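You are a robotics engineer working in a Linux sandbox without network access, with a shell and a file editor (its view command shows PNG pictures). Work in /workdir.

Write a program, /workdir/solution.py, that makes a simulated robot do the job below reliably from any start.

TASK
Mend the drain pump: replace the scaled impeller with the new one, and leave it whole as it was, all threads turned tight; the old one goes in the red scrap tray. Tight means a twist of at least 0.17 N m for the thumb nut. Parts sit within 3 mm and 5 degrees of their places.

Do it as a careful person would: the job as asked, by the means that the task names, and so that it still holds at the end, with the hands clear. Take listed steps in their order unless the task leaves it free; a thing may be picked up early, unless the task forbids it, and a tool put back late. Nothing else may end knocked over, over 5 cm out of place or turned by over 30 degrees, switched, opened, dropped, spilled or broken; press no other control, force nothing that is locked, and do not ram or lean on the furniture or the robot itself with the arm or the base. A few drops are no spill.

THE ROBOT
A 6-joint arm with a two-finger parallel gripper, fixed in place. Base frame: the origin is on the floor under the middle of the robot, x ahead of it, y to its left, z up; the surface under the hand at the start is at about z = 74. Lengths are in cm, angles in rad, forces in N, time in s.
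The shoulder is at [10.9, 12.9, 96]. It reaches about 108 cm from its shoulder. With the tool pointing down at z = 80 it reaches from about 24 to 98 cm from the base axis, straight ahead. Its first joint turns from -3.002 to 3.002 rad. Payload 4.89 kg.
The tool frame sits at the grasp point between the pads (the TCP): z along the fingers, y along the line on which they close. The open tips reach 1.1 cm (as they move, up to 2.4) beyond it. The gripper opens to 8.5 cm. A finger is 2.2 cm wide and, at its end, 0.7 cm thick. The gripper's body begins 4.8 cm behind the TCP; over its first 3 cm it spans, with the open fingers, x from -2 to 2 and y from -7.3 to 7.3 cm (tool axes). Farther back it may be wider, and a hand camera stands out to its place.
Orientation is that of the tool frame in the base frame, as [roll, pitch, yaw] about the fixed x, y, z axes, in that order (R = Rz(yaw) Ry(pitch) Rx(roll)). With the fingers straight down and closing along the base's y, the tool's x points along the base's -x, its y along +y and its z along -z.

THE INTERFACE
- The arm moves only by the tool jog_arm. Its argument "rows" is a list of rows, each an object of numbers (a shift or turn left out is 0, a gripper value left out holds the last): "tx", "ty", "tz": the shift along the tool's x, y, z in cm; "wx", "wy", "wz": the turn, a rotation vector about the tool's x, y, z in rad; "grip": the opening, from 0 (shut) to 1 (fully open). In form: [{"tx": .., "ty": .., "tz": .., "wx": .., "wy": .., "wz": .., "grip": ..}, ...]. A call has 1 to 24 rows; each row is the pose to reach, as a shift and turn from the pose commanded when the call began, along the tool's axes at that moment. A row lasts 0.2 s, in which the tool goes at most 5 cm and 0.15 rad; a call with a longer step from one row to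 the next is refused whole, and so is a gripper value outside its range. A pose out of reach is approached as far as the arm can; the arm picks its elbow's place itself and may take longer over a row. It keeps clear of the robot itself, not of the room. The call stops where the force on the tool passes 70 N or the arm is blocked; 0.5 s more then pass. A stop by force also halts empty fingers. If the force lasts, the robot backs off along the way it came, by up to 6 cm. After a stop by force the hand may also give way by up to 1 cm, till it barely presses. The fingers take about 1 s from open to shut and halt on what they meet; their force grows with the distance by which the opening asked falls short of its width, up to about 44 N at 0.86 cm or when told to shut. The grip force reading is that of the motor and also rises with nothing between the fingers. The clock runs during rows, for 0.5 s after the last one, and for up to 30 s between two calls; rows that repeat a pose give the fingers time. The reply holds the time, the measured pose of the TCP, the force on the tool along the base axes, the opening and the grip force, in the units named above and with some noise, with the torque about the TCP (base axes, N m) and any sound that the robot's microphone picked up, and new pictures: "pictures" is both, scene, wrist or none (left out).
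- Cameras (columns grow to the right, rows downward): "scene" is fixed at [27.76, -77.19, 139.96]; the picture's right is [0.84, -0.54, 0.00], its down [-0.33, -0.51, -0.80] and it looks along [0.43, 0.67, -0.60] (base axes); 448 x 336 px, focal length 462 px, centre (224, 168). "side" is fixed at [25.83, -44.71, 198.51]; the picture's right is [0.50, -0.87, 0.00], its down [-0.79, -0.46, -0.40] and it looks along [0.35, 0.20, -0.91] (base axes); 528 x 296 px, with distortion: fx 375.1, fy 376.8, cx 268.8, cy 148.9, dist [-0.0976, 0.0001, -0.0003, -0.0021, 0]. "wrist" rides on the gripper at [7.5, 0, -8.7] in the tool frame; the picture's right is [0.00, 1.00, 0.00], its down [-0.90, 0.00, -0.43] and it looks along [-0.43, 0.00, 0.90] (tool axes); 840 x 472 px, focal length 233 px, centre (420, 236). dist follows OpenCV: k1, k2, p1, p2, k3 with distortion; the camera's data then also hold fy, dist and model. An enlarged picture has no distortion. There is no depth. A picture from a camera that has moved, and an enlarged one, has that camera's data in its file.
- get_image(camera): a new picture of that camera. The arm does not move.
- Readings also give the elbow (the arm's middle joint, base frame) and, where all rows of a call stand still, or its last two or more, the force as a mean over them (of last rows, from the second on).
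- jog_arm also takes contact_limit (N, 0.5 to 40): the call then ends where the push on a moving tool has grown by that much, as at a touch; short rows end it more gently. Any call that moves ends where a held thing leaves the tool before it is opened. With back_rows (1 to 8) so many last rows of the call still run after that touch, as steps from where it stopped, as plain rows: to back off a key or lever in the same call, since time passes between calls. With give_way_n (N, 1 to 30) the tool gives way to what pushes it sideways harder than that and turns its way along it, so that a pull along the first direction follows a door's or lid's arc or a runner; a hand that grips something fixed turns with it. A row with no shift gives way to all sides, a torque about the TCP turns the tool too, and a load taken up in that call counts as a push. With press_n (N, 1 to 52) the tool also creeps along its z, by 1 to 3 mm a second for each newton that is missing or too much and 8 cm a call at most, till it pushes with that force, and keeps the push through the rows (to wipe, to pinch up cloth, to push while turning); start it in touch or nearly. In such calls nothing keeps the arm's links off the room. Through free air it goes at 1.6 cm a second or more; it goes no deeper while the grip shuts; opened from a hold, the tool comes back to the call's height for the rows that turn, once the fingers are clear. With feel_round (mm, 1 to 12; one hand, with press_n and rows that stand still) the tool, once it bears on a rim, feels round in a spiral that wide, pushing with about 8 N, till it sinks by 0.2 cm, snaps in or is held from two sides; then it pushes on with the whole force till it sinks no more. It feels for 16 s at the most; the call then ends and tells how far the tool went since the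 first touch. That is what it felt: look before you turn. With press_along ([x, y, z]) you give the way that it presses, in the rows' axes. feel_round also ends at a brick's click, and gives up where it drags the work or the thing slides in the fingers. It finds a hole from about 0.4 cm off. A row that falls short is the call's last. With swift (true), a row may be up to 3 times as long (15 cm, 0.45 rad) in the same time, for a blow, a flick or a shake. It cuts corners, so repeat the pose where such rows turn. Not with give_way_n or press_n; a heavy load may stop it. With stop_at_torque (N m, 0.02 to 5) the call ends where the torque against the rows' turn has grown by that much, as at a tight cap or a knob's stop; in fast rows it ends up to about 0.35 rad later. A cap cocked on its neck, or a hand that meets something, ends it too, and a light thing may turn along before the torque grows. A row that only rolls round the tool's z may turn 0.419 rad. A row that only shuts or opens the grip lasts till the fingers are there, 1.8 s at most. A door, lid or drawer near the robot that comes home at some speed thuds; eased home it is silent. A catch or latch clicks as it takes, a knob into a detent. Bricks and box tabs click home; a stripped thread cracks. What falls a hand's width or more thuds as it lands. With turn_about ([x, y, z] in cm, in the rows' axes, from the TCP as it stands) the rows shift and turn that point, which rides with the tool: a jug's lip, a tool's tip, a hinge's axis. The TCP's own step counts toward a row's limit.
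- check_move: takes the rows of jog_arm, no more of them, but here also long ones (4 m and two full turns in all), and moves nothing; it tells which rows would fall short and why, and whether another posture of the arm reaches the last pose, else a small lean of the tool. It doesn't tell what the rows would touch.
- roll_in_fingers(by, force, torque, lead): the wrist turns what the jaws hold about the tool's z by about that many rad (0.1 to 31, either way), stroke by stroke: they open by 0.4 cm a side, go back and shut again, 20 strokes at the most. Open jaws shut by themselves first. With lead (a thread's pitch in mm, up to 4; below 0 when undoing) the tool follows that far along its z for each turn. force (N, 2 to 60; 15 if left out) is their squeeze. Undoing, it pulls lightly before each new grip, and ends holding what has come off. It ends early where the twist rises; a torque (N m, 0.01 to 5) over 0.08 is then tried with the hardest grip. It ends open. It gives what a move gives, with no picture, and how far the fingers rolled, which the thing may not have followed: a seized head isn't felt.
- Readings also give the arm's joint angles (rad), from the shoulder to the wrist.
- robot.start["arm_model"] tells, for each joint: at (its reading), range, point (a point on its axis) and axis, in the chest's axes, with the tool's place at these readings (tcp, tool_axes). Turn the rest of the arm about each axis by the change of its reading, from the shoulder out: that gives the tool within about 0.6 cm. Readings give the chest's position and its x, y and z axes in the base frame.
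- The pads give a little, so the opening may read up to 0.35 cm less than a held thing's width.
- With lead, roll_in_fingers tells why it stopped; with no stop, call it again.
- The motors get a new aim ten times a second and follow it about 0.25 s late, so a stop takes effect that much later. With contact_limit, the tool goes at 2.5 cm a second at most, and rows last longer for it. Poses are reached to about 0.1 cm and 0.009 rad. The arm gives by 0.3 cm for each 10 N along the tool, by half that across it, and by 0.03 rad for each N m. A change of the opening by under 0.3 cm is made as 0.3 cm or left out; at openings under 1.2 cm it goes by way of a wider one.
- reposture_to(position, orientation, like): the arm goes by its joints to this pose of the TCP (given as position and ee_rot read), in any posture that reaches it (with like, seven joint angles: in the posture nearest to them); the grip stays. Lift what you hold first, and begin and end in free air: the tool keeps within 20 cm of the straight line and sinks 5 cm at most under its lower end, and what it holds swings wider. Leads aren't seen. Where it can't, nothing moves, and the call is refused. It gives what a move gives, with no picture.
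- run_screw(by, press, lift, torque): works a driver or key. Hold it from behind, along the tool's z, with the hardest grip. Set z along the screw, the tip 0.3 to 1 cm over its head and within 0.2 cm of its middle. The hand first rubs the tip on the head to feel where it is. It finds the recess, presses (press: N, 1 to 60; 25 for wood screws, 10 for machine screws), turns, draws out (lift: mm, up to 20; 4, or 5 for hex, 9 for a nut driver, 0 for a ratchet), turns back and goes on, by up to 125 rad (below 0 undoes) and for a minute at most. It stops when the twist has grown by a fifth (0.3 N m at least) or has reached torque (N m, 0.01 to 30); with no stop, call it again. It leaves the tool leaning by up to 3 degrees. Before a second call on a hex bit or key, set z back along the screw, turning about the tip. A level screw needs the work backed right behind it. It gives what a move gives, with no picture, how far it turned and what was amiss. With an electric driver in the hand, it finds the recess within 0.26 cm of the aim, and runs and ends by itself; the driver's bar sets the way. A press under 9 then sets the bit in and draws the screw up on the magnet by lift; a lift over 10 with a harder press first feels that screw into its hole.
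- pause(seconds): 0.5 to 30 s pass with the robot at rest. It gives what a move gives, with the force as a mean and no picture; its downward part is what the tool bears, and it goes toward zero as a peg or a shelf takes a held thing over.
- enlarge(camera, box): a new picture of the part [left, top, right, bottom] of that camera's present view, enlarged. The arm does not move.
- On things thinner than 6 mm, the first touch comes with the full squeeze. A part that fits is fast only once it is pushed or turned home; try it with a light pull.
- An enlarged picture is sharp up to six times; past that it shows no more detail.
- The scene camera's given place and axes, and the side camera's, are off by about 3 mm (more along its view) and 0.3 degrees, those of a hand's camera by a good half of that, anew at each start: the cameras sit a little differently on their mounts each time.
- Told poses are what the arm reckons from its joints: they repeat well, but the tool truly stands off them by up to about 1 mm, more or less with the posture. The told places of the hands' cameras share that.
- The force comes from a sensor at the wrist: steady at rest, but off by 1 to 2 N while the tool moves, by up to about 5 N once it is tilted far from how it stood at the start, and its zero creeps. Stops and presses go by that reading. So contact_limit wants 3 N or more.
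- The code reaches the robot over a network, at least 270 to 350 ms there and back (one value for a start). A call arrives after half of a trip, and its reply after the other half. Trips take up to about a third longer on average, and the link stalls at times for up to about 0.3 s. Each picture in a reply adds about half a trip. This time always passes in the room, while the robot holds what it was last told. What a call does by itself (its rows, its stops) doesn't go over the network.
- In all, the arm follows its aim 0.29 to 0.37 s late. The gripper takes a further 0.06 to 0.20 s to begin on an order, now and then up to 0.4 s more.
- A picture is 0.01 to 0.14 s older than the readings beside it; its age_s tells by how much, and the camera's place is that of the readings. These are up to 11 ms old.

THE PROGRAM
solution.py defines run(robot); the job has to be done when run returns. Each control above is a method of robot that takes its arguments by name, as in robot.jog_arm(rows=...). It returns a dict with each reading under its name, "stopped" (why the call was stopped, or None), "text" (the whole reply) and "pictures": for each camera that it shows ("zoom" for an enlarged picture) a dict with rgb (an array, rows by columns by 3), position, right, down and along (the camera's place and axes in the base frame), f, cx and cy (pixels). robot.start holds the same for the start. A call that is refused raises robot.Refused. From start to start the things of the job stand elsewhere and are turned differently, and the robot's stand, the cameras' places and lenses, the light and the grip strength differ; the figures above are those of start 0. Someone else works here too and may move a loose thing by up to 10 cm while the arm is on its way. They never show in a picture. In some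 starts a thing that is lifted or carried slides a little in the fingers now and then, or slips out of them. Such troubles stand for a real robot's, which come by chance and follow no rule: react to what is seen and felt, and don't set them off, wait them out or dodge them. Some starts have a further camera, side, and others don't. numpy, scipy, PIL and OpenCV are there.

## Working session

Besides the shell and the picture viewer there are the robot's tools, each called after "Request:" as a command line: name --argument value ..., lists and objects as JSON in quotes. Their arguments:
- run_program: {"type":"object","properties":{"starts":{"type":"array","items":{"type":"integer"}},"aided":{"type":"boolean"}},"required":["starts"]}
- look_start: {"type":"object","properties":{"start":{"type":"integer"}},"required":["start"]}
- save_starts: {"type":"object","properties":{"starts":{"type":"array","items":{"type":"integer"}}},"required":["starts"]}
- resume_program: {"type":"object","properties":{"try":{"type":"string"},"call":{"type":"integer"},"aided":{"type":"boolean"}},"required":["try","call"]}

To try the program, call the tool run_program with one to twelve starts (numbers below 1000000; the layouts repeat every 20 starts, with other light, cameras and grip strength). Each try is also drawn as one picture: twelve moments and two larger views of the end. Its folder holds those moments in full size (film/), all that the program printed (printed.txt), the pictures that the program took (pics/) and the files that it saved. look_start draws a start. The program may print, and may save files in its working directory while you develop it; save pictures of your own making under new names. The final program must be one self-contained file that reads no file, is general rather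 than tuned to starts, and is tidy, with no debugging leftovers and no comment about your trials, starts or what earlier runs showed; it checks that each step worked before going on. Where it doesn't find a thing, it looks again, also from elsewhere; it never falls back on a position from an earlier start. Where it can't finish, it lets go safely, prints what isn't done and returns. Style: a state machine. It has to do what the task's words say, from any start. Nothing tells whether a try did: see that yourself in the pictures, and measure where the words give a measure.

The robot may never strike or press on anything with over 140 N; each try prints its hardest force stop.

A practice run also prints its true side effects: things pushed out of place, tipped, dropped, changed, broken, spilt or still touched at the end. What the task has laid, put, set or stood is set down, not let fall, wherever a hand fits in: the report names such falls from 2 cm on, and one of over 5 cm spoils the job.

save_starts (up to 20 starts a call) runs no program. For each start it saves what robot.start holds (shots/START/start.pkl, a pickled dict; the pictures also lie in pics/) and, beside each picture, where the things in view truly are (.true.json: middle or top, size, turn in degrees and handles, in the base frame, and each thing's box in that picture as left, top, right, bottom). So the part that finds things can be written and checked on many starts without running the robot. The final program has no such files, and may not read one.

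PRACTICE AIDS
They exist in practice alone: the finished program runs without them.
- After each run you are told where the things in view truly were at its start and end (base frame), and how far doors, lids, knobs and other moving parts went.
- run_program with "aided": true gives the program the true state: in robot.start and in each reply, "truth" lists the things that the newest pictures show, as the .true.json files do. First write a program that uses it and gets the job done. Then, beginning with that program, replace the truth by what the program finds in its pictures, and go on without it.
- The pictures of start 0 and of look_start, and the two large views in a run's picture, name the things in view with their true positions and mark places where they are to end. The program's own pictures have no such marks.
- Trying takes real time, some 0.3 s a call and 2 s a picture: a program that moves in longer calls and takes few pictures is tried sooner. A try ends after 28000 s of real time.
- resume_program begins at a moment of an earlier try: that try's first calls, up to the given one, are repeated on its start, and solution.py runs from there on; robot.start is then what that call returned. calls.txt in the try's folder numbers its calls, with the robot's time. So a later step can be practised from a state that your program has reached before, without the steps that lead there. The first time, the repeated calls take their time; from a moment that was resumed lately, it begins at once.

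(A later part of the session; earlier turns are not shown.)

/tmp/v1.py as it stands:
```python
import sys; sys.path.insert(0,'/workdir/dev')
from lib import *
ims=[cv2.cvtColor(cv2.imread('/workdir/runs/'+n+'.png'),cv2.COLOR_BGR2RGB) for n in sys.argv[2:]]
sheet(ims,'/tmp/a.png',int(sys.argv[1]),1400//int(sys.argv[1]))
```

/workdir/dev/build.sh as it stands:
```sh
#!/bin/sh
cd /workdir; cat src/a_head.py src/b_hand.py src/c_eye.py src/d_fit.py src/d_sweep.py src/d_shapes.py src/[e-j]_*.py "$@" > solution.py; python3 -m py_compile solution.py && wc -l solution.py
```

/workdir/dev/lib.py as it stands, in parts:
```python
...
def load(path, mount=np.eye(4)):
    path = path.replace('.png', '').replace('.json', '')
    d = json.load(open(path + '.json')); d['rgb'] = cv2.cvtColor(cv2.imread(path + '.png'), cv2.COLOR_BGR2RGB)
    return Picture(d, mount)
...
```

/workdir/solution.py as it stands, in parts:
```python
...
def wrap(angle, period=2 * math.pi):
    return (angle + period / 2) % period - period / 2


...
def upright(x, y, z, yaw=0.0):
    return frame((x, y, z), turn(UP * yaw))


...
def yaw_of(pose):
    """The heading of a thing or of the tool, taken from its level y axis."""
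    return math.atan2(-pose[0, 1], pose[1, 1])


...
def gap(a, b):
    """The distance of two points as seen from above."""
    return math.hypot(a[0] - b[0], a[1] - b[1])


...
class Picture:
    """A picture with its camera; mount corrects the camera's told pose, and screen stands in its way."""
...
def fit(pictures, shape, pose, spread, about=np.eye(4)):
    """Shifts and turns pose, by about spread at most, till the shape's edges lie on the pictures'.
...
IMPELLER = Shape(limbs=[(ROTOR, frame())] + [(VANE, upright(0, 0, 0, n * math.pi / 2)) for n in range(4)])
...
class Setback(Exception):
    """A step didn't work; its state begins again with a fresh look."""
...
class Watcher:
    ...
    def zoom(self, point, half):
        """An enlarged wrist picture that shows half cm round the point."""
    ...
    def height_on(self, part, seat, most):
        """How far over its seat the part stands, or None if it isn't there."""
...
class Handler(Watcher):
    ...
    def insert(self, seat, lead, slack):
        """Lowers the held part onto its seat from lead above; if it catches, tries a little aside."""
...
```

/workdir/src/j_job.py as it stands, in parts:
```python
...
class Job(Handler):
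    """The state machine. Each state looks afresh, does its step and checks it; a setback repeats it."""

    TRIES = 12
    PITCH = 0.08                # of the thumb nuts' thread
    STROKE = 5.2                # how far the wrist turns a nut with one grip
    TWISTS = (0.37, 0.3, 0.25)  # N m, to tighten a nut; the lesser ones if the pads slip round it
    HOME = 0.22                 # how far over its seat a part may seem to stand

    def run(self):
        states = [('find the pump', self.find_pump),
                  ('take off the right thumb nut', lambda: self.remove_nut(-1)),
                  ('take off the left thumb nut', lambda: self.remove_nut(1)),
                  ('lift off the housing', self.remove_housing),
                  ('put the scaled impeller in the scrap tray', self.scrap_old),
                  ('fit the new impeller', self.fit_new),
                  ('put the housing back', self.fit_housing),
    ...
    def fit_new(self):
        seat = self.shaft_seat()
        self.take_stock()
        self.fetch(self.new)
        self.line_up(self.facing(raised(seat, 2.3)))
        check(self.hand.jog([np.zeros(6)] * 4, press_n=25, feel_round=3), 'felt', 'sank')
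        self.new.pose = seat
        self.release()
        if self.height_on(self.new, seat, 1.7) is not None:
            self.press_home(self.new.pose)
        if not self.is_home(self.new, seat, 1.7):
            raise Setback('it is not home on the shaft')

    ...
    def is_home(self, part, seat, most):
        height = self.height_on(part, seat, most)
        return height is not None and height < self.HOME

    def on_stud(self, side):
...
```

View /tmp/a.png

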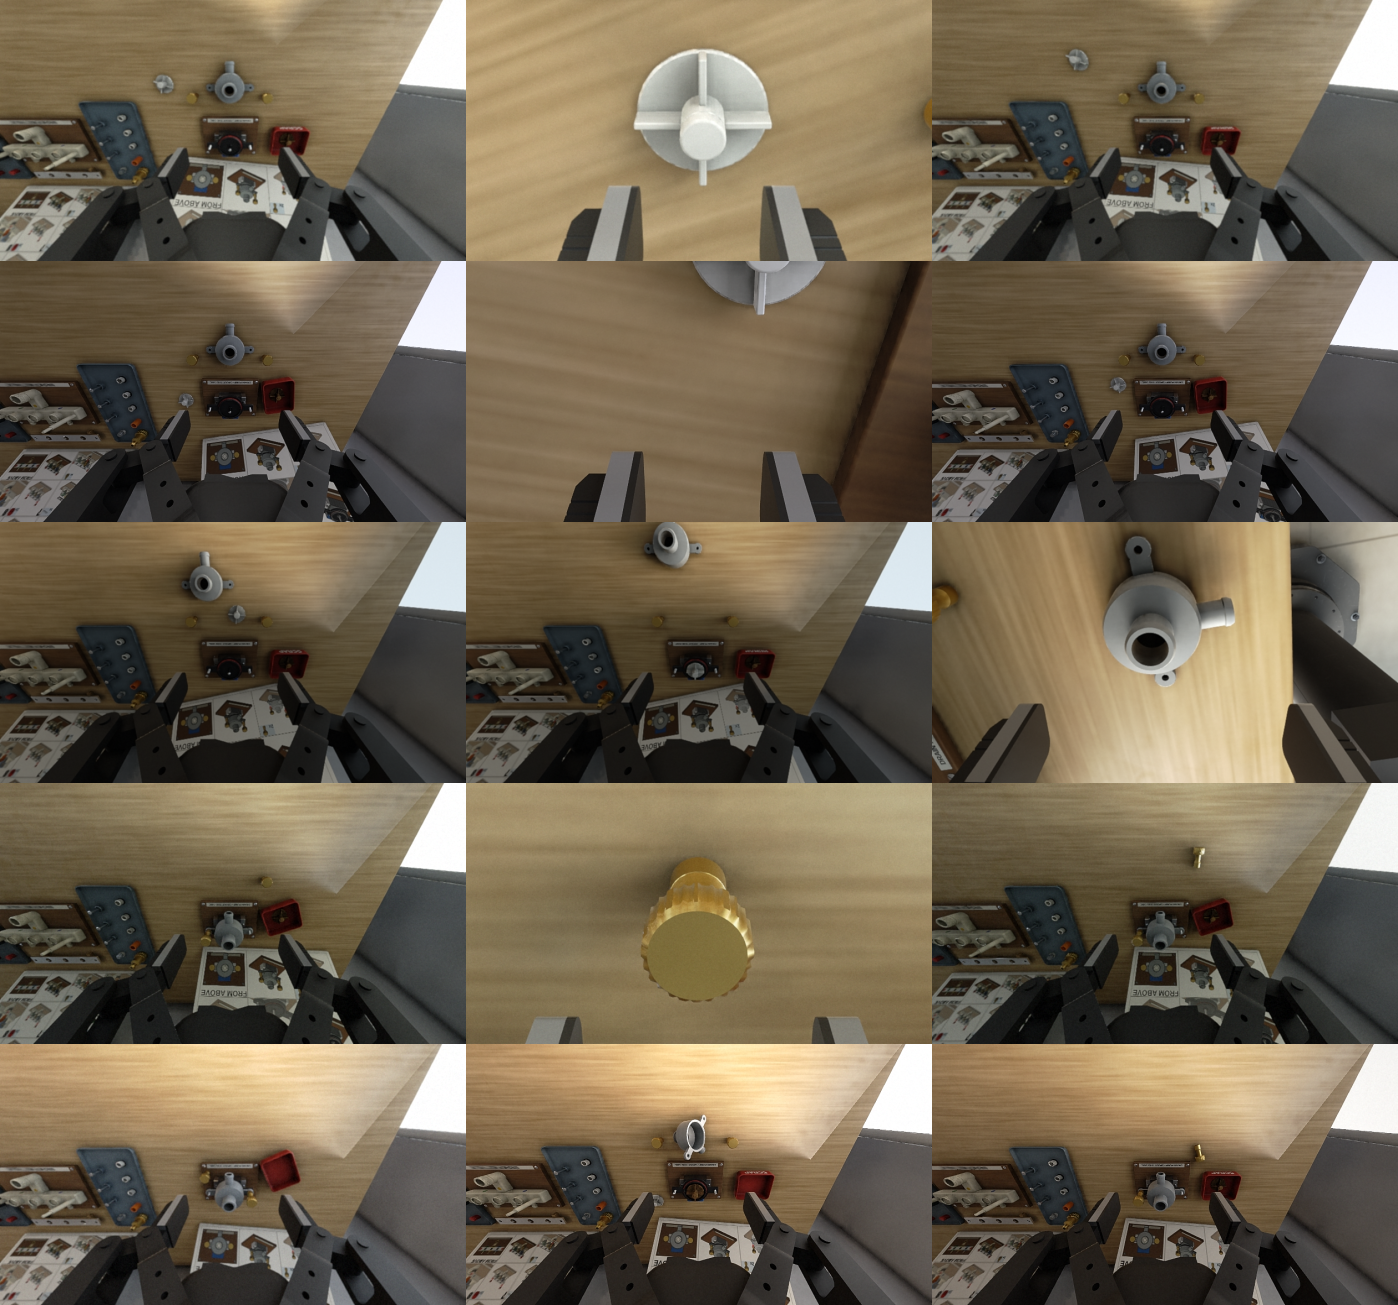

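Request:
run_program --starts '[31004,42105,53206,64307,75408,86509,97610,108711,219812,320913,431014,542115]' --aided false

```text
start 31004: the program ran to its end; ended at 934 s after 489 calls; force stops 0; side effects: none; picture: runs/036_start31004/film.png
truly, at the start (base frame, cm): new impeller middle [56.9, -45.6, 75.2], turned -88.0 degrees; pump housing middle [56.1, -29.0, 83.0], turned -90.0 degrees; thumb nut middle [57.3, -23.8, 82.8], turned -90.0 degrees; thumb nut middle [57.3, -34.2, 82.8], turned -90.0 degrees; scaled impeller middle [57.3, -29.0, 81.5], turned -90.0 degrees; scrap tray top [58.3, -12.0, 74.4], turned -90.0 degrees; drain pump leaflet middle [81.9, -18.3, 87.3], turned -93.0 degrees; red scrap tray middle [58.3, -12.0, 75.5], turned -90.0 degrees; rubber diaphragm middle [55.9, -59.2, 75.1], turned 90.0 degrees; rubber diaphragm middle [51.3, -59.2, 75.1], turned 90.0 degrees; rubber diaphragm middle [60.5, -59.2, 75.1], turned 90.0 degrees; flow limiter middle [65.8, -59.2, 75.6], turned 90.0 degrees; brass hose union middle [71.0, -59.2, 77.2], turned 90.0 degrees
truly, at the end (base frame, cm): new impeller middle [57.3, -29.0, 81.5], turned -91.0 degrees; pump housing middle [56.1, -28.9, 83.0], turned -90.0 degrees; thumb nut middle [57.3, -23.8, 82.8], turned 5.0 degrees; thumb nut middle [57.3, -34.2, 82.8], turned 12.0 degrees; scaled impeller middle [58.2, -12.1, 75.6], turned -89.0 degrees; scrap tray top [58.3, -12.0, 74.4], turned -90.0 degrees; red scrap tray middle [58.3, -12.0, 75.5], turned -90.0 degrees; drain pump leaflet middle [81.9, -18.3, 87.3], turned -93.0 degrees; rubber diaphragm middle [55.9, -59.2, 75.1], turned 90.0 degrees; rubber diaphragm middle [60.5, -59.2, 75.1], turned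 90.0 degrees; rubber diaphragm middle [51.3, -59.2, 75.1], turned 90.0 degrees; flow limiter middle [65.8, -59.2, 75.6], turned 90.0 degrees; brass hose union middle [71.0, -59.2, 77.2], turned 90.0 degrees; grey seal tray middle [60.8, -62.2, 74.7], turned -90.0 degrees; steel plunger middle [58.3, -65.8, 76.1], turned 90.0 degrees; steel plunger middle [53.3, -65.8, 76.1], turned 90.0 degrees
The pump is mended.

start 42105: the program ran to its end; ended at 1078 s after 555 calls; force stops 0; side effects: none; picture: runs/036_start42105/film.png
truly, at the start (base frame, cm): new impeller middle [57.9, -49.0, 75.2], turned -163.0 degrees; pump housing middle [66.1, -39.0, 83.0], turned -90.0 degrees; thumb nut middle [67.3, -33.8, 82.8], turned -90.0 degrees; thumb nut middle [67.3, -44.2, 82.8], turned -90.0 degrees; scaled impeller middle [67.3, -39.0, 81.5], turned -90.0 degrees; scrap tray top [62.6, -25.2, 74.4], turned 177.0 degrees; red scrap tray middle [62.6, -25.2, 75.5], turned 177.0 degrees
truly, at the end (base frame, cm): new impeller middle [67.3, -39.0, 81.5], turned 179.0 degrees; pump housing middle [66.1, -39.0, 83.0], turned -90.0 degrees; thumb nut middle [67.3, -33.8, 82.8], turned 7.0 degrees; thumb nut middle [67.3, -44.2, 82.8], turned 13.0 degrees; scaled impeller middle [62.7, -25.2, 75.6], turned -90.0 degrees; scrap tray top [62.6, -25.2, 74.4], turned 177.0 degrees; red scrap tray middle [62.6, -25.2, 75.5], turned 177.0 degrees; drain pump leaflet middle [90.9, -30.5, 87.3], turned -76.0 degrees; rubber diaphragm middle [65.9, -69.2, 75.1], turned 90.0 degrees; rubber diaphragm middle [70.5, -69.2, 75.1], turned 90.0 degrees; rubber diaphragm middle [61.3, -69.2, 75.1], turned 90.0 degrees; flow limiter middle [75.8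, -69.2, 75.6], turned 90.0 degrees; brass hose union middle [81.0, -69.2, 77.2], turned 90.0 degrees; grey seal tray middle [70.8, -72.2, 74.7], turned -90.0 degrees; steel plunger middle [68.3, -75.8, 76.1], turned 90.0 degrees; steel plunger middle [63.3, -75.8, 76.1], turned 90.0 degrees
fit the new impeller: the fingers have not shut on the new impeller alone
The pump is mended.

start 53206: the program ran to its end; ended at 1116 s after 588 calls; force stops 0; side effects: none; picture: runs/036_start53206/film.png
truly, at the start (base frame, cm): new impeller middle [39.0, -28.0, 75.2], turned 159.0 degrees; pump housing middle [56.1, -19.0, 83.0], turned -90.0 degrees; thumb nut middle [57.3, -13.8, 82.8], turned -90.0 degrees; thumb nut middle [57.3, -24.2, 82.8], turned -90.0 degrees; scaled impeller middle [57.3, -19.0, 81.5], turned -90.0 degrees; scrap tray top [53.5, -5.9, 74.4], turned 9.0 degrees; red scrap tray middle [53.5, -5.9, 75.5], turned 9.0 degrees; drain pump leaflet middle [84.2, -19.8, 87.3], turned -84.0 degrees
truly, at the end (base frame, cm): new impeller middle [57.3, -19.0, 81.5], turned 180.0 degrees; pump housing middle [56.2, -19.0, 83.0], turned -90.0 degrees; thumb nut middle [57.3, -13.8, 82.8], turned -6.0 degrees; thumb nut middle [57.3, -24.2, 82.8], turned 14.0 degrees; scaled impeller middle [53.5, -6.0, 75.6], turned -90.0 degrees; scrap tray top [53.5, -5.9, 74.4], turned 9.0 degrees; red scrap tray middle [53.5, -5.9, 75.5], turned 9.0 degrees; drain pump leaflet middle [84.2, -19.8, 87.3], turned -84.0 degrees; rubber diaphragm middle [55.9, -49.2, 75.1], turned 90.0 degrees; rubber diaphragm middle [60.5, -49.2, 75.1], turned 90.0 degrees; rubber diaphragm middle [51.3, -49.2, 75.1], turned 90.0 degrees; flow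 limiter middle [65.8, -49.2, 75.6], turned 90.0 degrees; brass hose union middle [71.0, -49.2, 77.2], turned 90.0 degrees; grey seal tray middle [60.8, -52.2, 74.7], turned -90.0 degrees; steel plunger middle [58.3, -55.8, 76.1], turned 90.0 degrees; steel plunger middle [53.3, -55.8, 76.1], turned 90.0 degrees
screw on the right thumb nut: the fingers have not shut on the thumb nut alone
The pump is mended.

start 64307: the program ran to its end; ended at 979 s after 484 calls; force stops 0; side effects: none; picture: runs/036_start64307/film.png
truly, at the start (base frame, cm): new impeller middle [53.3, -40.7, 75.2], turned -148.0 degrees; pump housing middle [46.0, -61.1, 83.0], turned -180.0 degrees; thumb nut middle [51.2, -62.3, 82.8], turned -180.0 degrees; thumb nut middle [40.8, -62.3, 82.8], turned -180.0 degrees; scrap tray top [63.0, -63.3, 74.4], turned 180.0 degrees
truly, at the end (base frame, cm): new impeller middle [46.0, -62.3, 81.5], turned 179.0 degrees; pump housing middle [46.0, -61.2, 83.0], turned -180.0 degrees; thumb nut middle [51.2, -62.3, 82.8], turned -153.0 degrees; thumb nut middle [40.8, -62.3, 82.8], turned -143.0 degrees; scaled impeller middle [62.9, -63.3, 75.6], turned -180.0 degrees; scrap tray top [63.0, -63.3, 74.4], turned -180.0 degrees; drain pump leaflet middle [55.1, -81.1, 87.3], turned 177.0 degrees; red scrap tray middle [63.0, -63.3, 75.5], turned -180.0 degrees; rubber diaphragm middle [15.8, -60.9, 75.1], turned 0.0 degrees; rubber diaphragm middle [15.8, -65.5, 75.1], turned 0.0 degrees; rubber diaphragm middle [15.8, -56.3, 75.1], turned 0.0 degrees; flow limiter middle [15.8, -70.8, 75.6], turned 0.0 degrees; brass hose union middle [15.8, -76.0, 77.2], turned 0.0 degrees; grey seal tray middle [12.8,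 -65.8, 74.7], turned 180.0 degrees; steel plunger middle [9.2, -63.3, 76.1], turned 0.0 degrees; steel plunger middle [9.2, -58.3, 76.1], turned 0.0 degrees
The pump is mended.

start 75408: the program ran to its end; ended at 925 s after 493 calls; force stops 0; side effects: none; picture: runs/036_start75408/film.png
truly, at the start (base frame, cm): new impeller middle [45.1, -26.6, 75.2], turned -140.0 degrees; pump housing middle [56.1, -29.0, 83.0], turned -90.0 degrees; thumb nut middle [57.3, -23.8, 82.8], turned -90.0 degrees; thumb nut middle [57.3, -34.2, 82.8], turned -90.0 degrees; scrap tray top [55.4, -15.6, 74.4], turned 5.0 degrees
truly, at the end (base frame, cm): new impeller middle [57.3, -29.0, 81.5], turned -179.0 degrees; pump housing middle [56.2, -29.0, 83.0], turned -90.0 degrees; thumb nut middle [57.3, -23.8, 82.8], turned 1.0 degrees; thumb nut middle [57.3, -34.2, 82.8], turned 13.0 degrees; scaled impeller middle [55.5, -15.8, 75.6], turned -91.0 degrees; scrap tray top [55.4, -15.6, 74.4], turned 5.0 degrees; drain pump leaflet middle [77.7, -24.9, 87.3], turned -102.0 degrees; red scrap tray middle [55.4, -15.6, 75.5], turned 5.0 degrees; rubber diaphragm middle [55.9, -59.2, 75.1], turned 90.0 degrees; rubber diaphragm middle [60.5, -59.2, 75.1], turned 90.0 degrees; rubber diaphragm middle [51.3, -59.2, 75.1], turned 90.0 degrees; flow limiter middle [65.8, -59.2, 75.6], turned 90.0 degrees; brass hose union middle [71.0, -59.2, 77.2], turned 90.0 degrees; grey seal tray middle [60.8, -62.2, 74.7], turned -90.0 degrees; steel plunger middle [58.3, -65.8, 76.1], turned 90.0 degrees; steel plunger middle [53.3, -65.8, 76.1], turned 90.0 degrees
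The pump is mended.

start 86509: the program ran to its end; ended at 1035 s after 557 calls; force stops 0; side effects: none; picture: runs/036_start86509/film.png
truly, at the start (base frame, cm): new impeller middle [56.0, 26.8, 75.2], turned -157.0 degrees; pump housing middle [56.1, 41.0, 83.0], turned -90.0 degrees; thumb nut middle [57.3, 46.2, 82.8], turned -90.0 degrees; thumb nut middle [57.3, 35.8, 82.8], turned -90.0 degrees; scaled impeller middle [57.3, 41.0, 81.5], turned -90.0 degrees; scrap tray top [54.9, 55.6, 74.4], turned -127.0 degrees; red scrap tray middle [54.9, 55.6, 75.5], turned -127.0 degrees
truly, at the end (base frame, cm): new impeller middle [57.3, 41.0, 81.5], turned 180.0 degrees; pump housing middle [56.2, 41.0, 83.0], turned -90.0 degrees; thumb nut middle [57.3, 46.2, 82.8], turned -62.0 degrees; thumb nut middle [57.3, 35.8, 82.8], turned -56.0 degrees; scaled impeller middle [55.1, 55.5, 75.6], turned -90.0 degrees; scrap tray top [54.9, 55.6, 74.4], turned -127.0 degrees; red scrap tray middle [54.9, 55.6, 75.5], turned -127.0 degrees; drain pump leaflet middle [84.1, 46.6, 87.3], turned -96.0 degrees; rubber diaphragm middle [55.9, 10.8, 75.1], turned 90.0 degrees; rubber diaphragm middle [60.5, 10.8, 75.1], turned 90.0 degrees; rubber diaphragm middle [51.3, 10.8, 75.1], turned 90.0 degrees; flow limiter middle [65.8, 10.8, 75.6], turned 90.0 degrees; brass hose union middle [71.0, 10.8, 77.2], turned 90.0 degrees; grey seal tray middle [60.8, 7.8, 74.7], turned -90.0 degrees; steel plunger middle [58.3, 4.2, 76.1], turned 90.0 degrees; steel plunger middle [53.3, 4.2, 76.1], turned 90.0 degrees
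screw on the left thumb nut: the move was stopped: stopped in row 5: the held thing left the tool; the commanded pose is now the measured one
The pump is mended.

start 97610: the program ran to its end; ended at 938 s after 493 calls; force stops 0; side effects: none; picture: runs/036_start97610/film.png
truly, at the start (base frame, cm): new impeller middle [68.7, -37.1, 75.2], turned 65.0 degrees; pump housing middle [56.1, -24.0, 83.0], turned -90.0 degrees; thumb nut middle [57.3, -18.8, 82.8], turned -90.0 degrees; thumb nut middle [57.3, -29.2, 82.8], turned -90.0 degrees; scaled impeller middle [57.3, -24.0, 81.5], turned -90.0 degrees; scrap tray top [55.9, -9.2, 74.4], turned -61.0 degrees; rubber diaphragm middle [51.3, -54.2, 75.1], turned 90.0 degrees; steel plunger middle [53.3, -60.8, 76.1], turned 90.0 degrees
truly, at the end (base frame, cm): new impeller middle [57.3, -24.0, 81.5], turned 91.0 degrees; pump housing middle [56.2, -24.0, 83.0], turned -90.0 degrees; thumb nut middle [57.3, -18.8, 82.8], turned -1.0 degrees; thumb nut middle [57.3, -29.2, 82.8], turned 9.0 degrees; scaled impeller middle [56.1, -9.4, 75.6], turned -90.0 degrees; scrap tray top [55.9, -9.2, 74.4], turned -61.0 degrees; red scrap tray middle [55.9, -9.2, 75.5], turned -61.0 degrees; drain pump leaflet middle [87.5, -21.6, 87.3], turned -88.0 degrees; rubber diaphragm middle [55.9, -54.2, 75.1], turned 90.0 degrees; rubber diaphragm middle [60.5, -54.2, 75.1], turned 90.0 degrees; rubber diaphragm middle [51.3, -54.2, 75.1], turned 90.0 degrees; flow limiter middle [65.8, -54.2, 75.6], turned 90.0 degrees; brass hose union middle [71.0, -54.2, 77.2], turned 90.0 degrees; grey seal tray middle [60.8, -57.2, 74.7], turned -90.0 degrees; steel plunger middle [58.3, -60.8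, 76.1], turned 90.0 degrees; steel plunger middle [53.3, -60.8, 76.1], turned 90.0 degrees
The pump is mended.

start 108711: the program ran to its end; ended at 979 s after 500 calls; force stops 0; side effects: none; picture: runs/036_start108711/film.png
truly, at the start (base frame, cm): new impeller middle [80.3, 23.5, 75.2], turned 9.0 degrees; pump housing middle [74.3, 12.1, 83.0], turned -45.0 degrees; thumb nut middle [71.5, 16.6, 82.8], turned -45.0 degrees; thumb nut middle [78.8, 9.3, 82.8], turned -45.0 degrees; scaled impeller middle [75.2, 12.9, 81.5], turned -45.0 degrees; scrap tray top [63.9, 25.7, 74.4], turned -45.0 degrees; red scrap tray middle [63.9, 25.7, 75.5], turned -45.0 degrees; drain pump leaflet middle [86.3, 39.0, 87.3], turned -46.0 degrees
truly, at the end (base frame, cm): new impeller middle [75.2, 12.9, 81.5], turned 44.0 degrees; pump housing middle [74.3, 12.1, 83.0], turned -45.0 degrees; thumb nut middle [71.5, 16.6, 82.8], turned 52.0 degrees; thumb nut middle [78.8, 9.3, 82.8], turned 60.0 degrees; scaled impeller middle [63.7, 25.6, 75.6], turned -44.0 degrees; scrap tray top [63.9, 25.7, 74.4], turned -45.0 degrees; red scrap tray middle [63.9, 25.7, 75.5], turned -45.0 degrees; drain pump leaflet middle [86.3, 39.0, 87.3], turned -46.0 degrees; rubber diaphragm middle [95.5, -9.4, 75.1], turned 135.0 degrees; rubber diaphragm middle [98.8, -6.2, 75.1], turned 135.0 degrees; rubber diaphragm middle [92.3, -12.7, 75.1], turned 135.0 degrees; flow limiter middle [102.5, -2.4, 75.6], turned 135.0 degrees; brass hose union middle [106.2, 1.3, 77.2], turned 135.0 degrees; grey seal tray middle [101.1, -8.1, 74.7], turned -45.0 degrees; steel plunger middle [101.9, -12.4, 76.1], turned 135.0 degrees; steel plunger middle [98.4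, -15.9, 76.1], turned 135.0 degrees
fit the new impeller: the new impeller is not where it was
The pump is mended.

start 219812: the program ran to its end; ended at 1068 s after 538 calls; force stops 0; side effects: none; picture: runs/036_start219812/film.png
truly, at the start (base frame, cm): new impeller middle [52.5, -50.8, 75.2], turned -110.0 degrees; pump housing middle [66.1, -34.0, 83.0], turned -90.0 degrees; thumb nut middle [67.3, -28.8, 82.8], turned -90.0 degrees; thumb nut middle [67.3, -39.2, 82.8], turned -90.0 degrees; scaled impeller middle [67.3, -34.0, 81.5], turned -90.0 degrees; scrap tray top [68.3, -17.0, 74.4], turned -90.0 degrees; red scrap tray middle [68.3, -17.0, 75.5], turned -90.0 degrees
truly, at the end (base frame, cm): new impeller middle [67.3, -34.0, 81.5], turned -91.0 degrees; pump housing middle [66.2, -33.9, 83.0], turned -90.0 degrees; thumb nut middle [67.3, -28.8, 82.8], turned 3.0 degrees; thumb nut middle [67.3, -39.2, 82.8], turned 12.0 degrees; scaled impeller middle [68.2, -17.2, 75.6], turned -91.0 degrees; scrap tray top [68.3, -17.0, 74.4], turned -90.0 degrees; drain pump leaflet middle [87.0, -29.8, 87.3], turned -97.0 degrees; red scrap tray middle [68.3, -17.0, 75.5], turned -90.0 degrees; rubber diaphragm middle [65.9, -64.2, 75.1], turned 90.0 degrees; rubber diaphragm middle [70.5, -64.2, 75.1], turned 90.0 degrees; rubber diaphragm middle [61.3, -64.2, 75.1], turned 90.0 degrees; flow limiter middle [75.8, -64.2, 75.6], turned 90.0 degrees; brass hose union middle [81.0, -64.2, 77.2], turned 90.0 degrees; grey seal tray middle [70.8, -67.2, 74.7], turned -90.0 degrees; steel plunger middle [68.3, -70.8, 76.1], turned 90.0 degrees; steel plunger middle [63.3, -70.8, 76.1], turned 90.0 degrees
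lift off the housing: the move was stopped: stopped in row 16: the held thing left the tool; the commanded pose is now the measured one
The pump is mended.

start 320913: the program ran to its end; ended at 968 s after 483 calls; force stops 0; side effects: none; picture: runs/036_start320913/film.png
truly, at the start (base frame, cm): new impeller middle [61.8, 25.9, 75.2], turned 164.0 degrees; pump housing middle [56.1, 41.0, 83.0], turned -90.0 degrees; thumb nut middle [57.3, 46.2, 82.8], turned -90.0 degrees; thumb nut middle [57.3, 35.8, 82.8], turned -90.0 degrees; scaled impeller middle [57.3, 41.0, 81.5], turned -90.0 degrees; scrap tray top [58.3, 58.0, 74.4], turned -90.0 degrees
truly, at the end (base frame, cm): new impeller middle [57.3, 41.0, 81.5], turned 179.0 degrees; pump housing middle [56.2, 41.0, 83.0], turned -90.0 degrees; thumb nut middle [57.3, 46.2, 82.8], turned -63.0 degrees; thumb nut middle [57.3, 35.8, 82.8], turned -56.0 degrees; scaled impeller middle [58.2, 57.7, 75.6], turned -90.0 degrees; scrap tray top [58.3, 58.0, 74.4], turned -90.0 degrees; drain pump leaflet middle [80.8, 40.6, 87.3], turned -92.0 degrees; red scrap tray middle [58.3, 58.0, 75.5], turned -90.0 degrees; rubber diaphragm middle [55.9, 10.8, 75.1], turned 90.0 degrees; rubber diaphragm middle [60.5, 10.8, 75.1], turned 90.0 degrees; rubber diaphragm middle [51.3, 10.8, 75.1], turned 90.0 degrees; flow limiter middle [65.8, 10.8, 75.6], turned 90.0 degrees; brass hose union middle [71.0, 10.8, 77.2], turned 90.0 degrees; grey seal tray middle [60.8, 7.8, 74.7], turned -90.0 degrees; steel plunger middle [58.3, 4.2, 76.1], turned 90.0 degrees; steel plunger middle [53.3, 4.2, 76.1], turned 90.0 degrees
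The pump is mended.

start 431014: the program ran to its end; ended at 1035 s after 540 calls; force stops 0; side effects: none; picture: runs/036_start431014/film.png
truly, at the start (base frame, cm): new impeller middle [58.1, 27.5, 75.2], turned -169.0 degrees; pump housing middle [56.1, 41.0, 83.0], turned -90.0 degrees; thumb nut middle [57.3, 46.2, 82.8], turned -90.0 degrees; thumb nut middle [57.3, 35.8, 82.8], turned -90.0 degrees; scaled impeller middle [57.3, 41.0, 81.5], turned -90.0 degrees; scrap tray top [56.0, 54.7, 74.4], turned -170.0 degrees; red scrap tray middle [56.0, 54.7, 75.5], turned -170.0 degrees
truly, at the end (base frame, cm): new impeller middle [57.3, 41.0, 81.5], turned 179.0 degrees; pump housing middle [56.1, 41.0, 83.0], turned -90.0 degrees; thumb nut middle [57.3, 46.2, 82.8], turned -65.0 degrees; thumb nut middle [57.3, 35.8, 82.8], turned -61.0 degrees; scaled impeller middle [56.0, 54.5, 75.6], turned -89.0 degrees; scrap tray top [56.0, 54.7, 74.4], turned -170.0 degrees; red scrap tray middle [56.0, 54.7, 75.5], turned -170.0 degrees; drain pump leaflet middle [79.7, 53.5, 87.3], turned -80.0 degrees; rubber diaphragm middle [55.9, 10.8, 75.1], turned 90.0 degrees; rubber diaphragm middle [60.5, 10.8, 75.1], turned 90.0 degrees; rubber diaphragm middle [51.3, 10.8, 75.1], turned 90.0 degrees; flow limiter middle [65.8, 10.8, 75.6], turned 90.0 degrees; brass hose union middle [71.0, 10.8, 77.2], turned 90.0 degrees; grey seal tray middle [60.8, 7.8, 74.7], turned -90.0 degrees; steel plunger middle [58.3, 4.2, 76.1], turned 90.0 degrees; steel plunger middle [53.3, 4.2, 76.1], turned 90.0 degrees
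take off the left thumb nut: the move was stopped: stopped in row 1: the held thing left the tool; the commanded pose is now the measured one
The pump is mended.

start 542115: the program ran to its end; ended at 1310 s after 664 calls; force stops 0; side effects: none; picture: runs/036_start542115/film.png
truly, at the start (base frame, cm): new impeller middle [72.1, 32.3, 75.2], turned -62.0 degrees; pump housing middle [56.1, 51.0, 83.0], turned -90.0 degrees; thumb nut middle [57.3, 56.2, 82.8], turned -90.0 degrees; thumb nut middle [57.3, 45.8, 82.8], turned -90.0 degrees; scaled impeller middle [57.3, 51.0, 81.5], turned -90.0 degrees; scrap tray top [53.5, 65.0, 74.4], turned 26.0 degrees; steel plunger middle [53.3, 14.2, 76.1], turned 90.0 degrees; rubber diaphragm middle [51.3, 20.8, 75.1], turned 90.0 degrees; rubber diaphragm middle [55.9, 20.8, 75.1], turned 90.0 degrees; steel plunger middle [58.3, 14.2, 76.1], turned 90.0 degrees; rubber diaphragm middle [60.5, 20.8, 75.1], turned 90.0 degrees; grey seal tray middle [60.8, 17.8, 74.7], turned -90.0 degrees; steel plunger middle [63.3, 14.2, 76.1], turned 90.0 degrees; flow limiter middle [65.8, 20.8, 75.6], turned 90.0 degrees; brass hose union middle [71.0, 20.8, 77.2], turned 90.0 degrees; mesh strainer middle [70.3, 14.2, 75.4], turned 90.0 degrees
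truly, at the end (base frame, cm): new impeller middle [57.3, 51.0, 81.5], turned -97.0 degrees; pump housing middle [56.1, 51.0, 83.0], turned -90.0 degrees; thumb nut middle [57.3, 56.2, 82.8], turned -80.0 degrees; thumb nut middle [57.3, 45.8, 82.8], turned 133.0 degrees; scaled impeller middle [53.6, 64.9, 75.6], turned -90.0 degrees; scrap tray top [53.5, 65.0, 74.4], turned 26.0 degrees; red scrap tray middle [53.5, 65.0, 75.5], turned 26.0 degrees; drain pump leaflet middle [86.0, 59.8, 87.3], turned -96.0 degrees; rubber diaphragm middle [55.9, 20.8, 75.1], turned 90.0 degrees; rubber diaphragm middle [60.5, 20.8, 75.1], turned 90.0 degrees; rubber diaphragm middle [51.3, 20.8, 75.1], turned 90.0 degrees; flow limiter middle [65.8, 20.8, 75.6], turned 90.0 degrees; brass hose union middle [71.0, 20.8, 77.2], turned 90.0 degrees; grey seal tray middle [60.8, 17.8, 74.7], turned -90.0 degrees; steel plunger middle [58.3, 14.2, 76.1], turned 90.0 degrees; steel plunger middle [53.3, 14.2, 76.1], turned 90.0 degrees
take off the right thumb nut: the move was stopped: stopped in row 16: the held thing left the tool; the commanded pose is now the measured one
take off the right thumb nut: the thumb nut is not where it was
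The pump is mended.
```

```bash
cd /workdir && md5sum solution.py dev/final_candidate.py && ls runs/036_start542115/pics | grep png | sed 's/_zoom.png/z/; s/_wrist.png/w/; s/_scene.png/S/; s/_side.png/D/' | tr '\n' ' '; echo; grep -n "enlarge" runs/036_start542115/calls.txt | awk '{printf "%s@%s ", $1, $2}'; echo; for r in runs/036_start*; do echo -n "$(basename $r):$(grep -c roll_in $r/calls.txt) "; done; echo; cat dev/show.sh; ls dev; ls shots | head -30; ls start0/pics pics | head -40
```

```text
a40ed13b4736ed828bf0455343458c81  solution.py
a40ed13b4736ed828bf0455343458c81  dev/final_candidate.py
000S 000D 000w 001w 002S 007w 009z 013z 016z 018z 020z 025w 029w 033w 037z 040z 044z 048z 104w 107w 110w 114z 118z 121z 125z 128z 132z 138z 155z 161z 166w 169w 172w 176z 184w 187w 191w 194z 197z 201z 204z 208z 211z 216z 234z 243z 248w 251w 254w 258z 274z 284z 288w 291w 294w 296z 338z 347z 351w 355w 358w 362z 378z 387z 391w 394w 397w 401z 417w 421z 431z 435w 438w 441w 445z 461z 472z 481z 485w 488w 491w 493z 498z 511z 522z 526w 529w 532w 536z 551z 561z 600z 604w 607w 610w 615z 628z 638z 676z 712w 715w 718w 720z 
8:8@11.5 11:11@16.6 13:13@18.9 15:15@21.4 17:17@23.8 30:30@44.9 33:33@49.5 36:36@54.1 39:39@66.0 90:90@196.0 93:93@200.7 96:96@205.2 99:99@220.6 102:102@225.1 105:105@229.8 110:110@247.3 125:125@272.9 131:131@282.7 145:145@305.6 161:161@333.9 164:164@338.3 167:167@342.6 170:170@359.0 173:173@363.4 176:176@368.0 180:180@386.0 197:197@413.2 206:206@426.9 220:220@450.3 235:235@473.7 244:244@487.5 256:256@506.2 294:294@610.2 303:303@623.7 317:317@644.0 332:332@668.3 341:341@682.4 355:355@703.1 374:374@731.9 383:383@745.5 397:397@765.7 412:412@791.5 423:423@809.1 431:431@822.9 443:443@842.4 448:448@847.9 460:460@868.4 471:471@887.3 485:485@907.7 499:499@930.6 509:509@946.6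 546:546@1052.8 560:560@1073.1 573:573@1094.7 583:583@1110.8 619:619@1212.7 662:662@1307.1 
036_start108711:2 036_start219812:2 036_start31004:2 036_start320913:2 036_start42105:2 036_start431014:2 036_start53206:2 036_start542115:2 036_start64307:2 036_start75408:3 036_start86509:2 036_start97610:2 
#!/bin/sh
# show.sh RUN [pattern]
for d in /workdir/runs/$1*; do echo "== $d"; grep -E "${2:-^ *[0-9.]+ [=>X!]}" $d/log.txt | cut -c1-${W:-200}; done
base.py
build.sh
collect1.py
collect2.py
drop1.py
drop2.py
final_candidate.py
lib.py
map1.py
mont.py
mount0.npy
mount1.npy
mount11.npy
mount2.npy
mount3.npy
mount5.npy
mount6.npy
ov.py
poses.json
probe.py
resume.py
shim.py
show.sh
spec.py
src_v1
src_v2
src_v3
src_v4
src_v5
torque.py
0
1
10
11
12
13
14
15
16
17
18
19
2
3
4
5
6
7
8
9
pics:
m_a.png
m_b.png

start0/pics:
000_scene.json
000_scene.png
000_side.json
000_side.png
000_wrist.json
000_wrist.png
```

```bash
cd /workdir && R=036_start542115/pics; python3 /tmp/v1.py 3 $R/445_zoom $R/461_zoom $R/472_zoom $R/481_zoom $R/493_zoom $R/401_zoom; sed -n '396,432p' runs/036_start542115/calls.txt | tr '\n' ';'
```

```text
396 765.3 s jog_arm;397 765.7 s enlarge;398 767.2 s jog_arm;399 768.5 s jog_arm;400 769.8 s jog_arm;401 771.1 s jog_arm;402 773.5 s jog_arm;403 774.8 s jog_arm;404 776.0 s jog_arm;405 777.4 s jog_arm;406 779.3 s jog_arm;407 781.4 s jog_arm;408 782.7 s jog_arm;409 788.6 s jog_arm;410 789.8 s jog_arm;411 791.0 s jog_arm;412 791.5 s enlarge;413 793.1 s jog_arm;414 794.4 s jog_arm;415 795.7 s jog_arm;416 797.0 s jog_arm;417 798.5 s jog_arm;418 802.3 s jog_arm;419 804.0 s jog_arm;420 806.2 s jog_arm;421 807.5 s jog_arm;422 808.8 s jog_arm;423 809.1 s enlarge;424 810.8 s jog_arm;425 812.1 s jog_arm;426 813.4 s jog_arm;427 817.9 s jog_arm;428 819.8 s jog_arm;429 821.1 s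 jog_arm;430 822.6 s jog_arm;431 822.9 s enlarge;432 823.7 s check_move;
```

View /tmp/a.png

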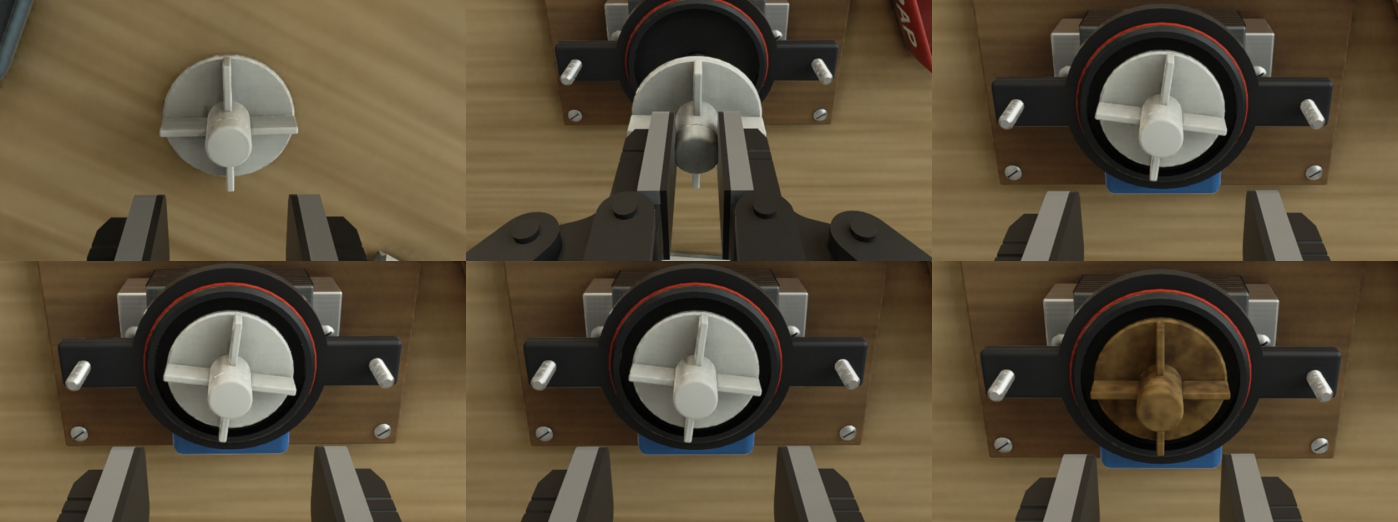

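```bash
cd /workdir && cat > /tmp/fix.py <<'EOF'
def sub(f, old, new):
    s=open(f).read(); assert s.count(old)==1,(f,old,s.count(old)); open(f,'w').write(s.replace(old,new))
sub('src/j_job.py', """    HOME = 0.22                 # how far over its seat a part may seem to stand
""", """    HOME = 0.22                 # how far over its seat a part may seem to stand,
    SQUARE = 0.05               # and how far it may seem turned on it
""")
sub('src/j_job.py', """        height = self.height_on(part, seat, most)
        return height is not None and height < self.HOME
""", """        \"\"\"Whether the part is seen down on its seat and, unless it is round, square to it.\"\"\"
        height = self.height_on(part, seat, most)
        return (height is not None and height < self.HOME
                and abs(wrap(yaw_of(part.pose) - yaw_of(seat), part.period or 1e-6)) < self.SQUARE)
""")
sub('src/j_job.py', "raise Setback('it is not home on the shaft')", "raise Setback('it is not home and square on the shaft')")
EOF
python3 /tmp/fix.py && dev/build.sh && cat /tmp/S.py; cat > /tmp/yawtest.py <<'EOF'
import sys, glob, json, os, math
sys.path.insert(0, '/workdir')
from solution import *
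from PIL import Image
# start: (pump x, y, pump yaw in the program's frame, true turn of the new impeller off square)
T = {'036_start542115': (57.3, 51, 0, -7), '033_start211': (75.2, 12.9, 45, -3), '035_start217': (57.3, -29, 0, -2),
     '033_start203': (57.3, -29, 0, 1), '036_start97610': (57.3, -24, 0, 1), '036_start86509': (57.3, 41, 0, 0),
     '033_start201': (19, 52.3, 90, -1), '036_start64307': (46, -62.3, -90, -1), '035_start219': (18.6, 76.6, 45, -1),
     '035_start218': (57.3, -29, 0, 0)}
for run, (x, y, yaw, true) in T.items():
    out = []
    for f in sorted(glob.glob(f'/workdir/runs/{run}/pics/*zoom.json')):
        d = json.load(open(f))
        if abs(gap(d['position'], (x, y)) - 7.5) > 0.4 or not 96.5 < d['position'][2] < 98.6: continue
        d['rgb'] = np.array(Image.open(f[:-5] + '.png').convert('RGB'))
        p = Picture(d); seat = upright(x, y, 80.3, math.radians(yaw))
        near, q = fit([p], IMPELLER, seat, (0.4, 0.4, 0, 0, 0, 0.15))
        if q < 0.45: continue
        pose, q = fit([p], IMPELLER, upright(*near[:2, 3], 81.15, math.radians(yaw)), (0.03, 0.03, 0.95, 0, 0, 0.1))
        out.append(f"{os.path.basename(f)[:3]}:{math.degrees(wrap(yaw_of(pose) - math.radians(yaw), math.pi / 2)):.1f}(q{q:.2f})")
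    print(run, 'true', true, out)
EOF
python3 /tmp/yawtest.py
```

```text
1460 solution.py
_S = dict(pump=(19.0, 52.3, 90), mount=(-0.02, 0.08, -0.11), housing=(-32.6, -2.2, 0, -12, False), old=(0, 0, 6.3, 0, True), new=(-10.3, -12.4, 0, -160, True),
  right=(-13.6, -6.5, 0, 0, True), left=(-12, 9, 0, 0, True),
  only=dict(remove_nut=False, scrap_old=False, fit_new=False, fit_housing=False, fit_nut=False, tighten=False, inspect=False))
036_start542115 true -7 ['401:0.0(q0.75)', '472:-8.1(q0.72)', '481:-7.8(q0.73)', '493:-7.7(q0.71)']
033_start211 true -3 ['231:-0.0(q0.58)', '301:-1.4(q0.58)', '311:-1.3(q0.56)', '323:-1.3(q0.55)']
035_start217 true -2 ['223:-1.2(q0.76)', '293:-1.0(q0.72)', '300:-2.4(q0.72)', '373:-2.8(q0.74)']
033_start203 true 1 ['230:0.9(q0.69)', '298:1.5(q0.62)', '304:1.1(q0.61)', '317:1.3(q0.60)']
036_start97610 true 1 ['228:0.9(q0.76)', '295:0.3(q0.70)', '305:1.8(q0.71)', '317:0.1(q0.71)']
036_start86509 true 0 ['233:-0.1(q0.76)', '299:0.2(q0.73)', '308:0.3(q0.73)', '321:0.0(q0.73)']
033_start201 true -1 ['228:-0.1(q0.61)', '299:-0.1(q0.55)', '309:-1.3(q0.70)', '322:-1.3(q0.63)']
036_start64307 true -1 ['219:-0.6(q0.74)', '287:-0.9(q0.57)', '297:-1.2(q0.62)', '310:-1.2(q0.63)']
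035_start219 true -1 ['227:-0.5(q0.74)', '299:-1.7(q0.69)', '309:-0.1(q0.69)', '322:-0.2(q0.71)']
035_start218 true 0 ['223:1.0(q0.76)', '291:0.7(q0.71)', '300:0.6(q0.74)', '313:0.4(q0.74)']
```

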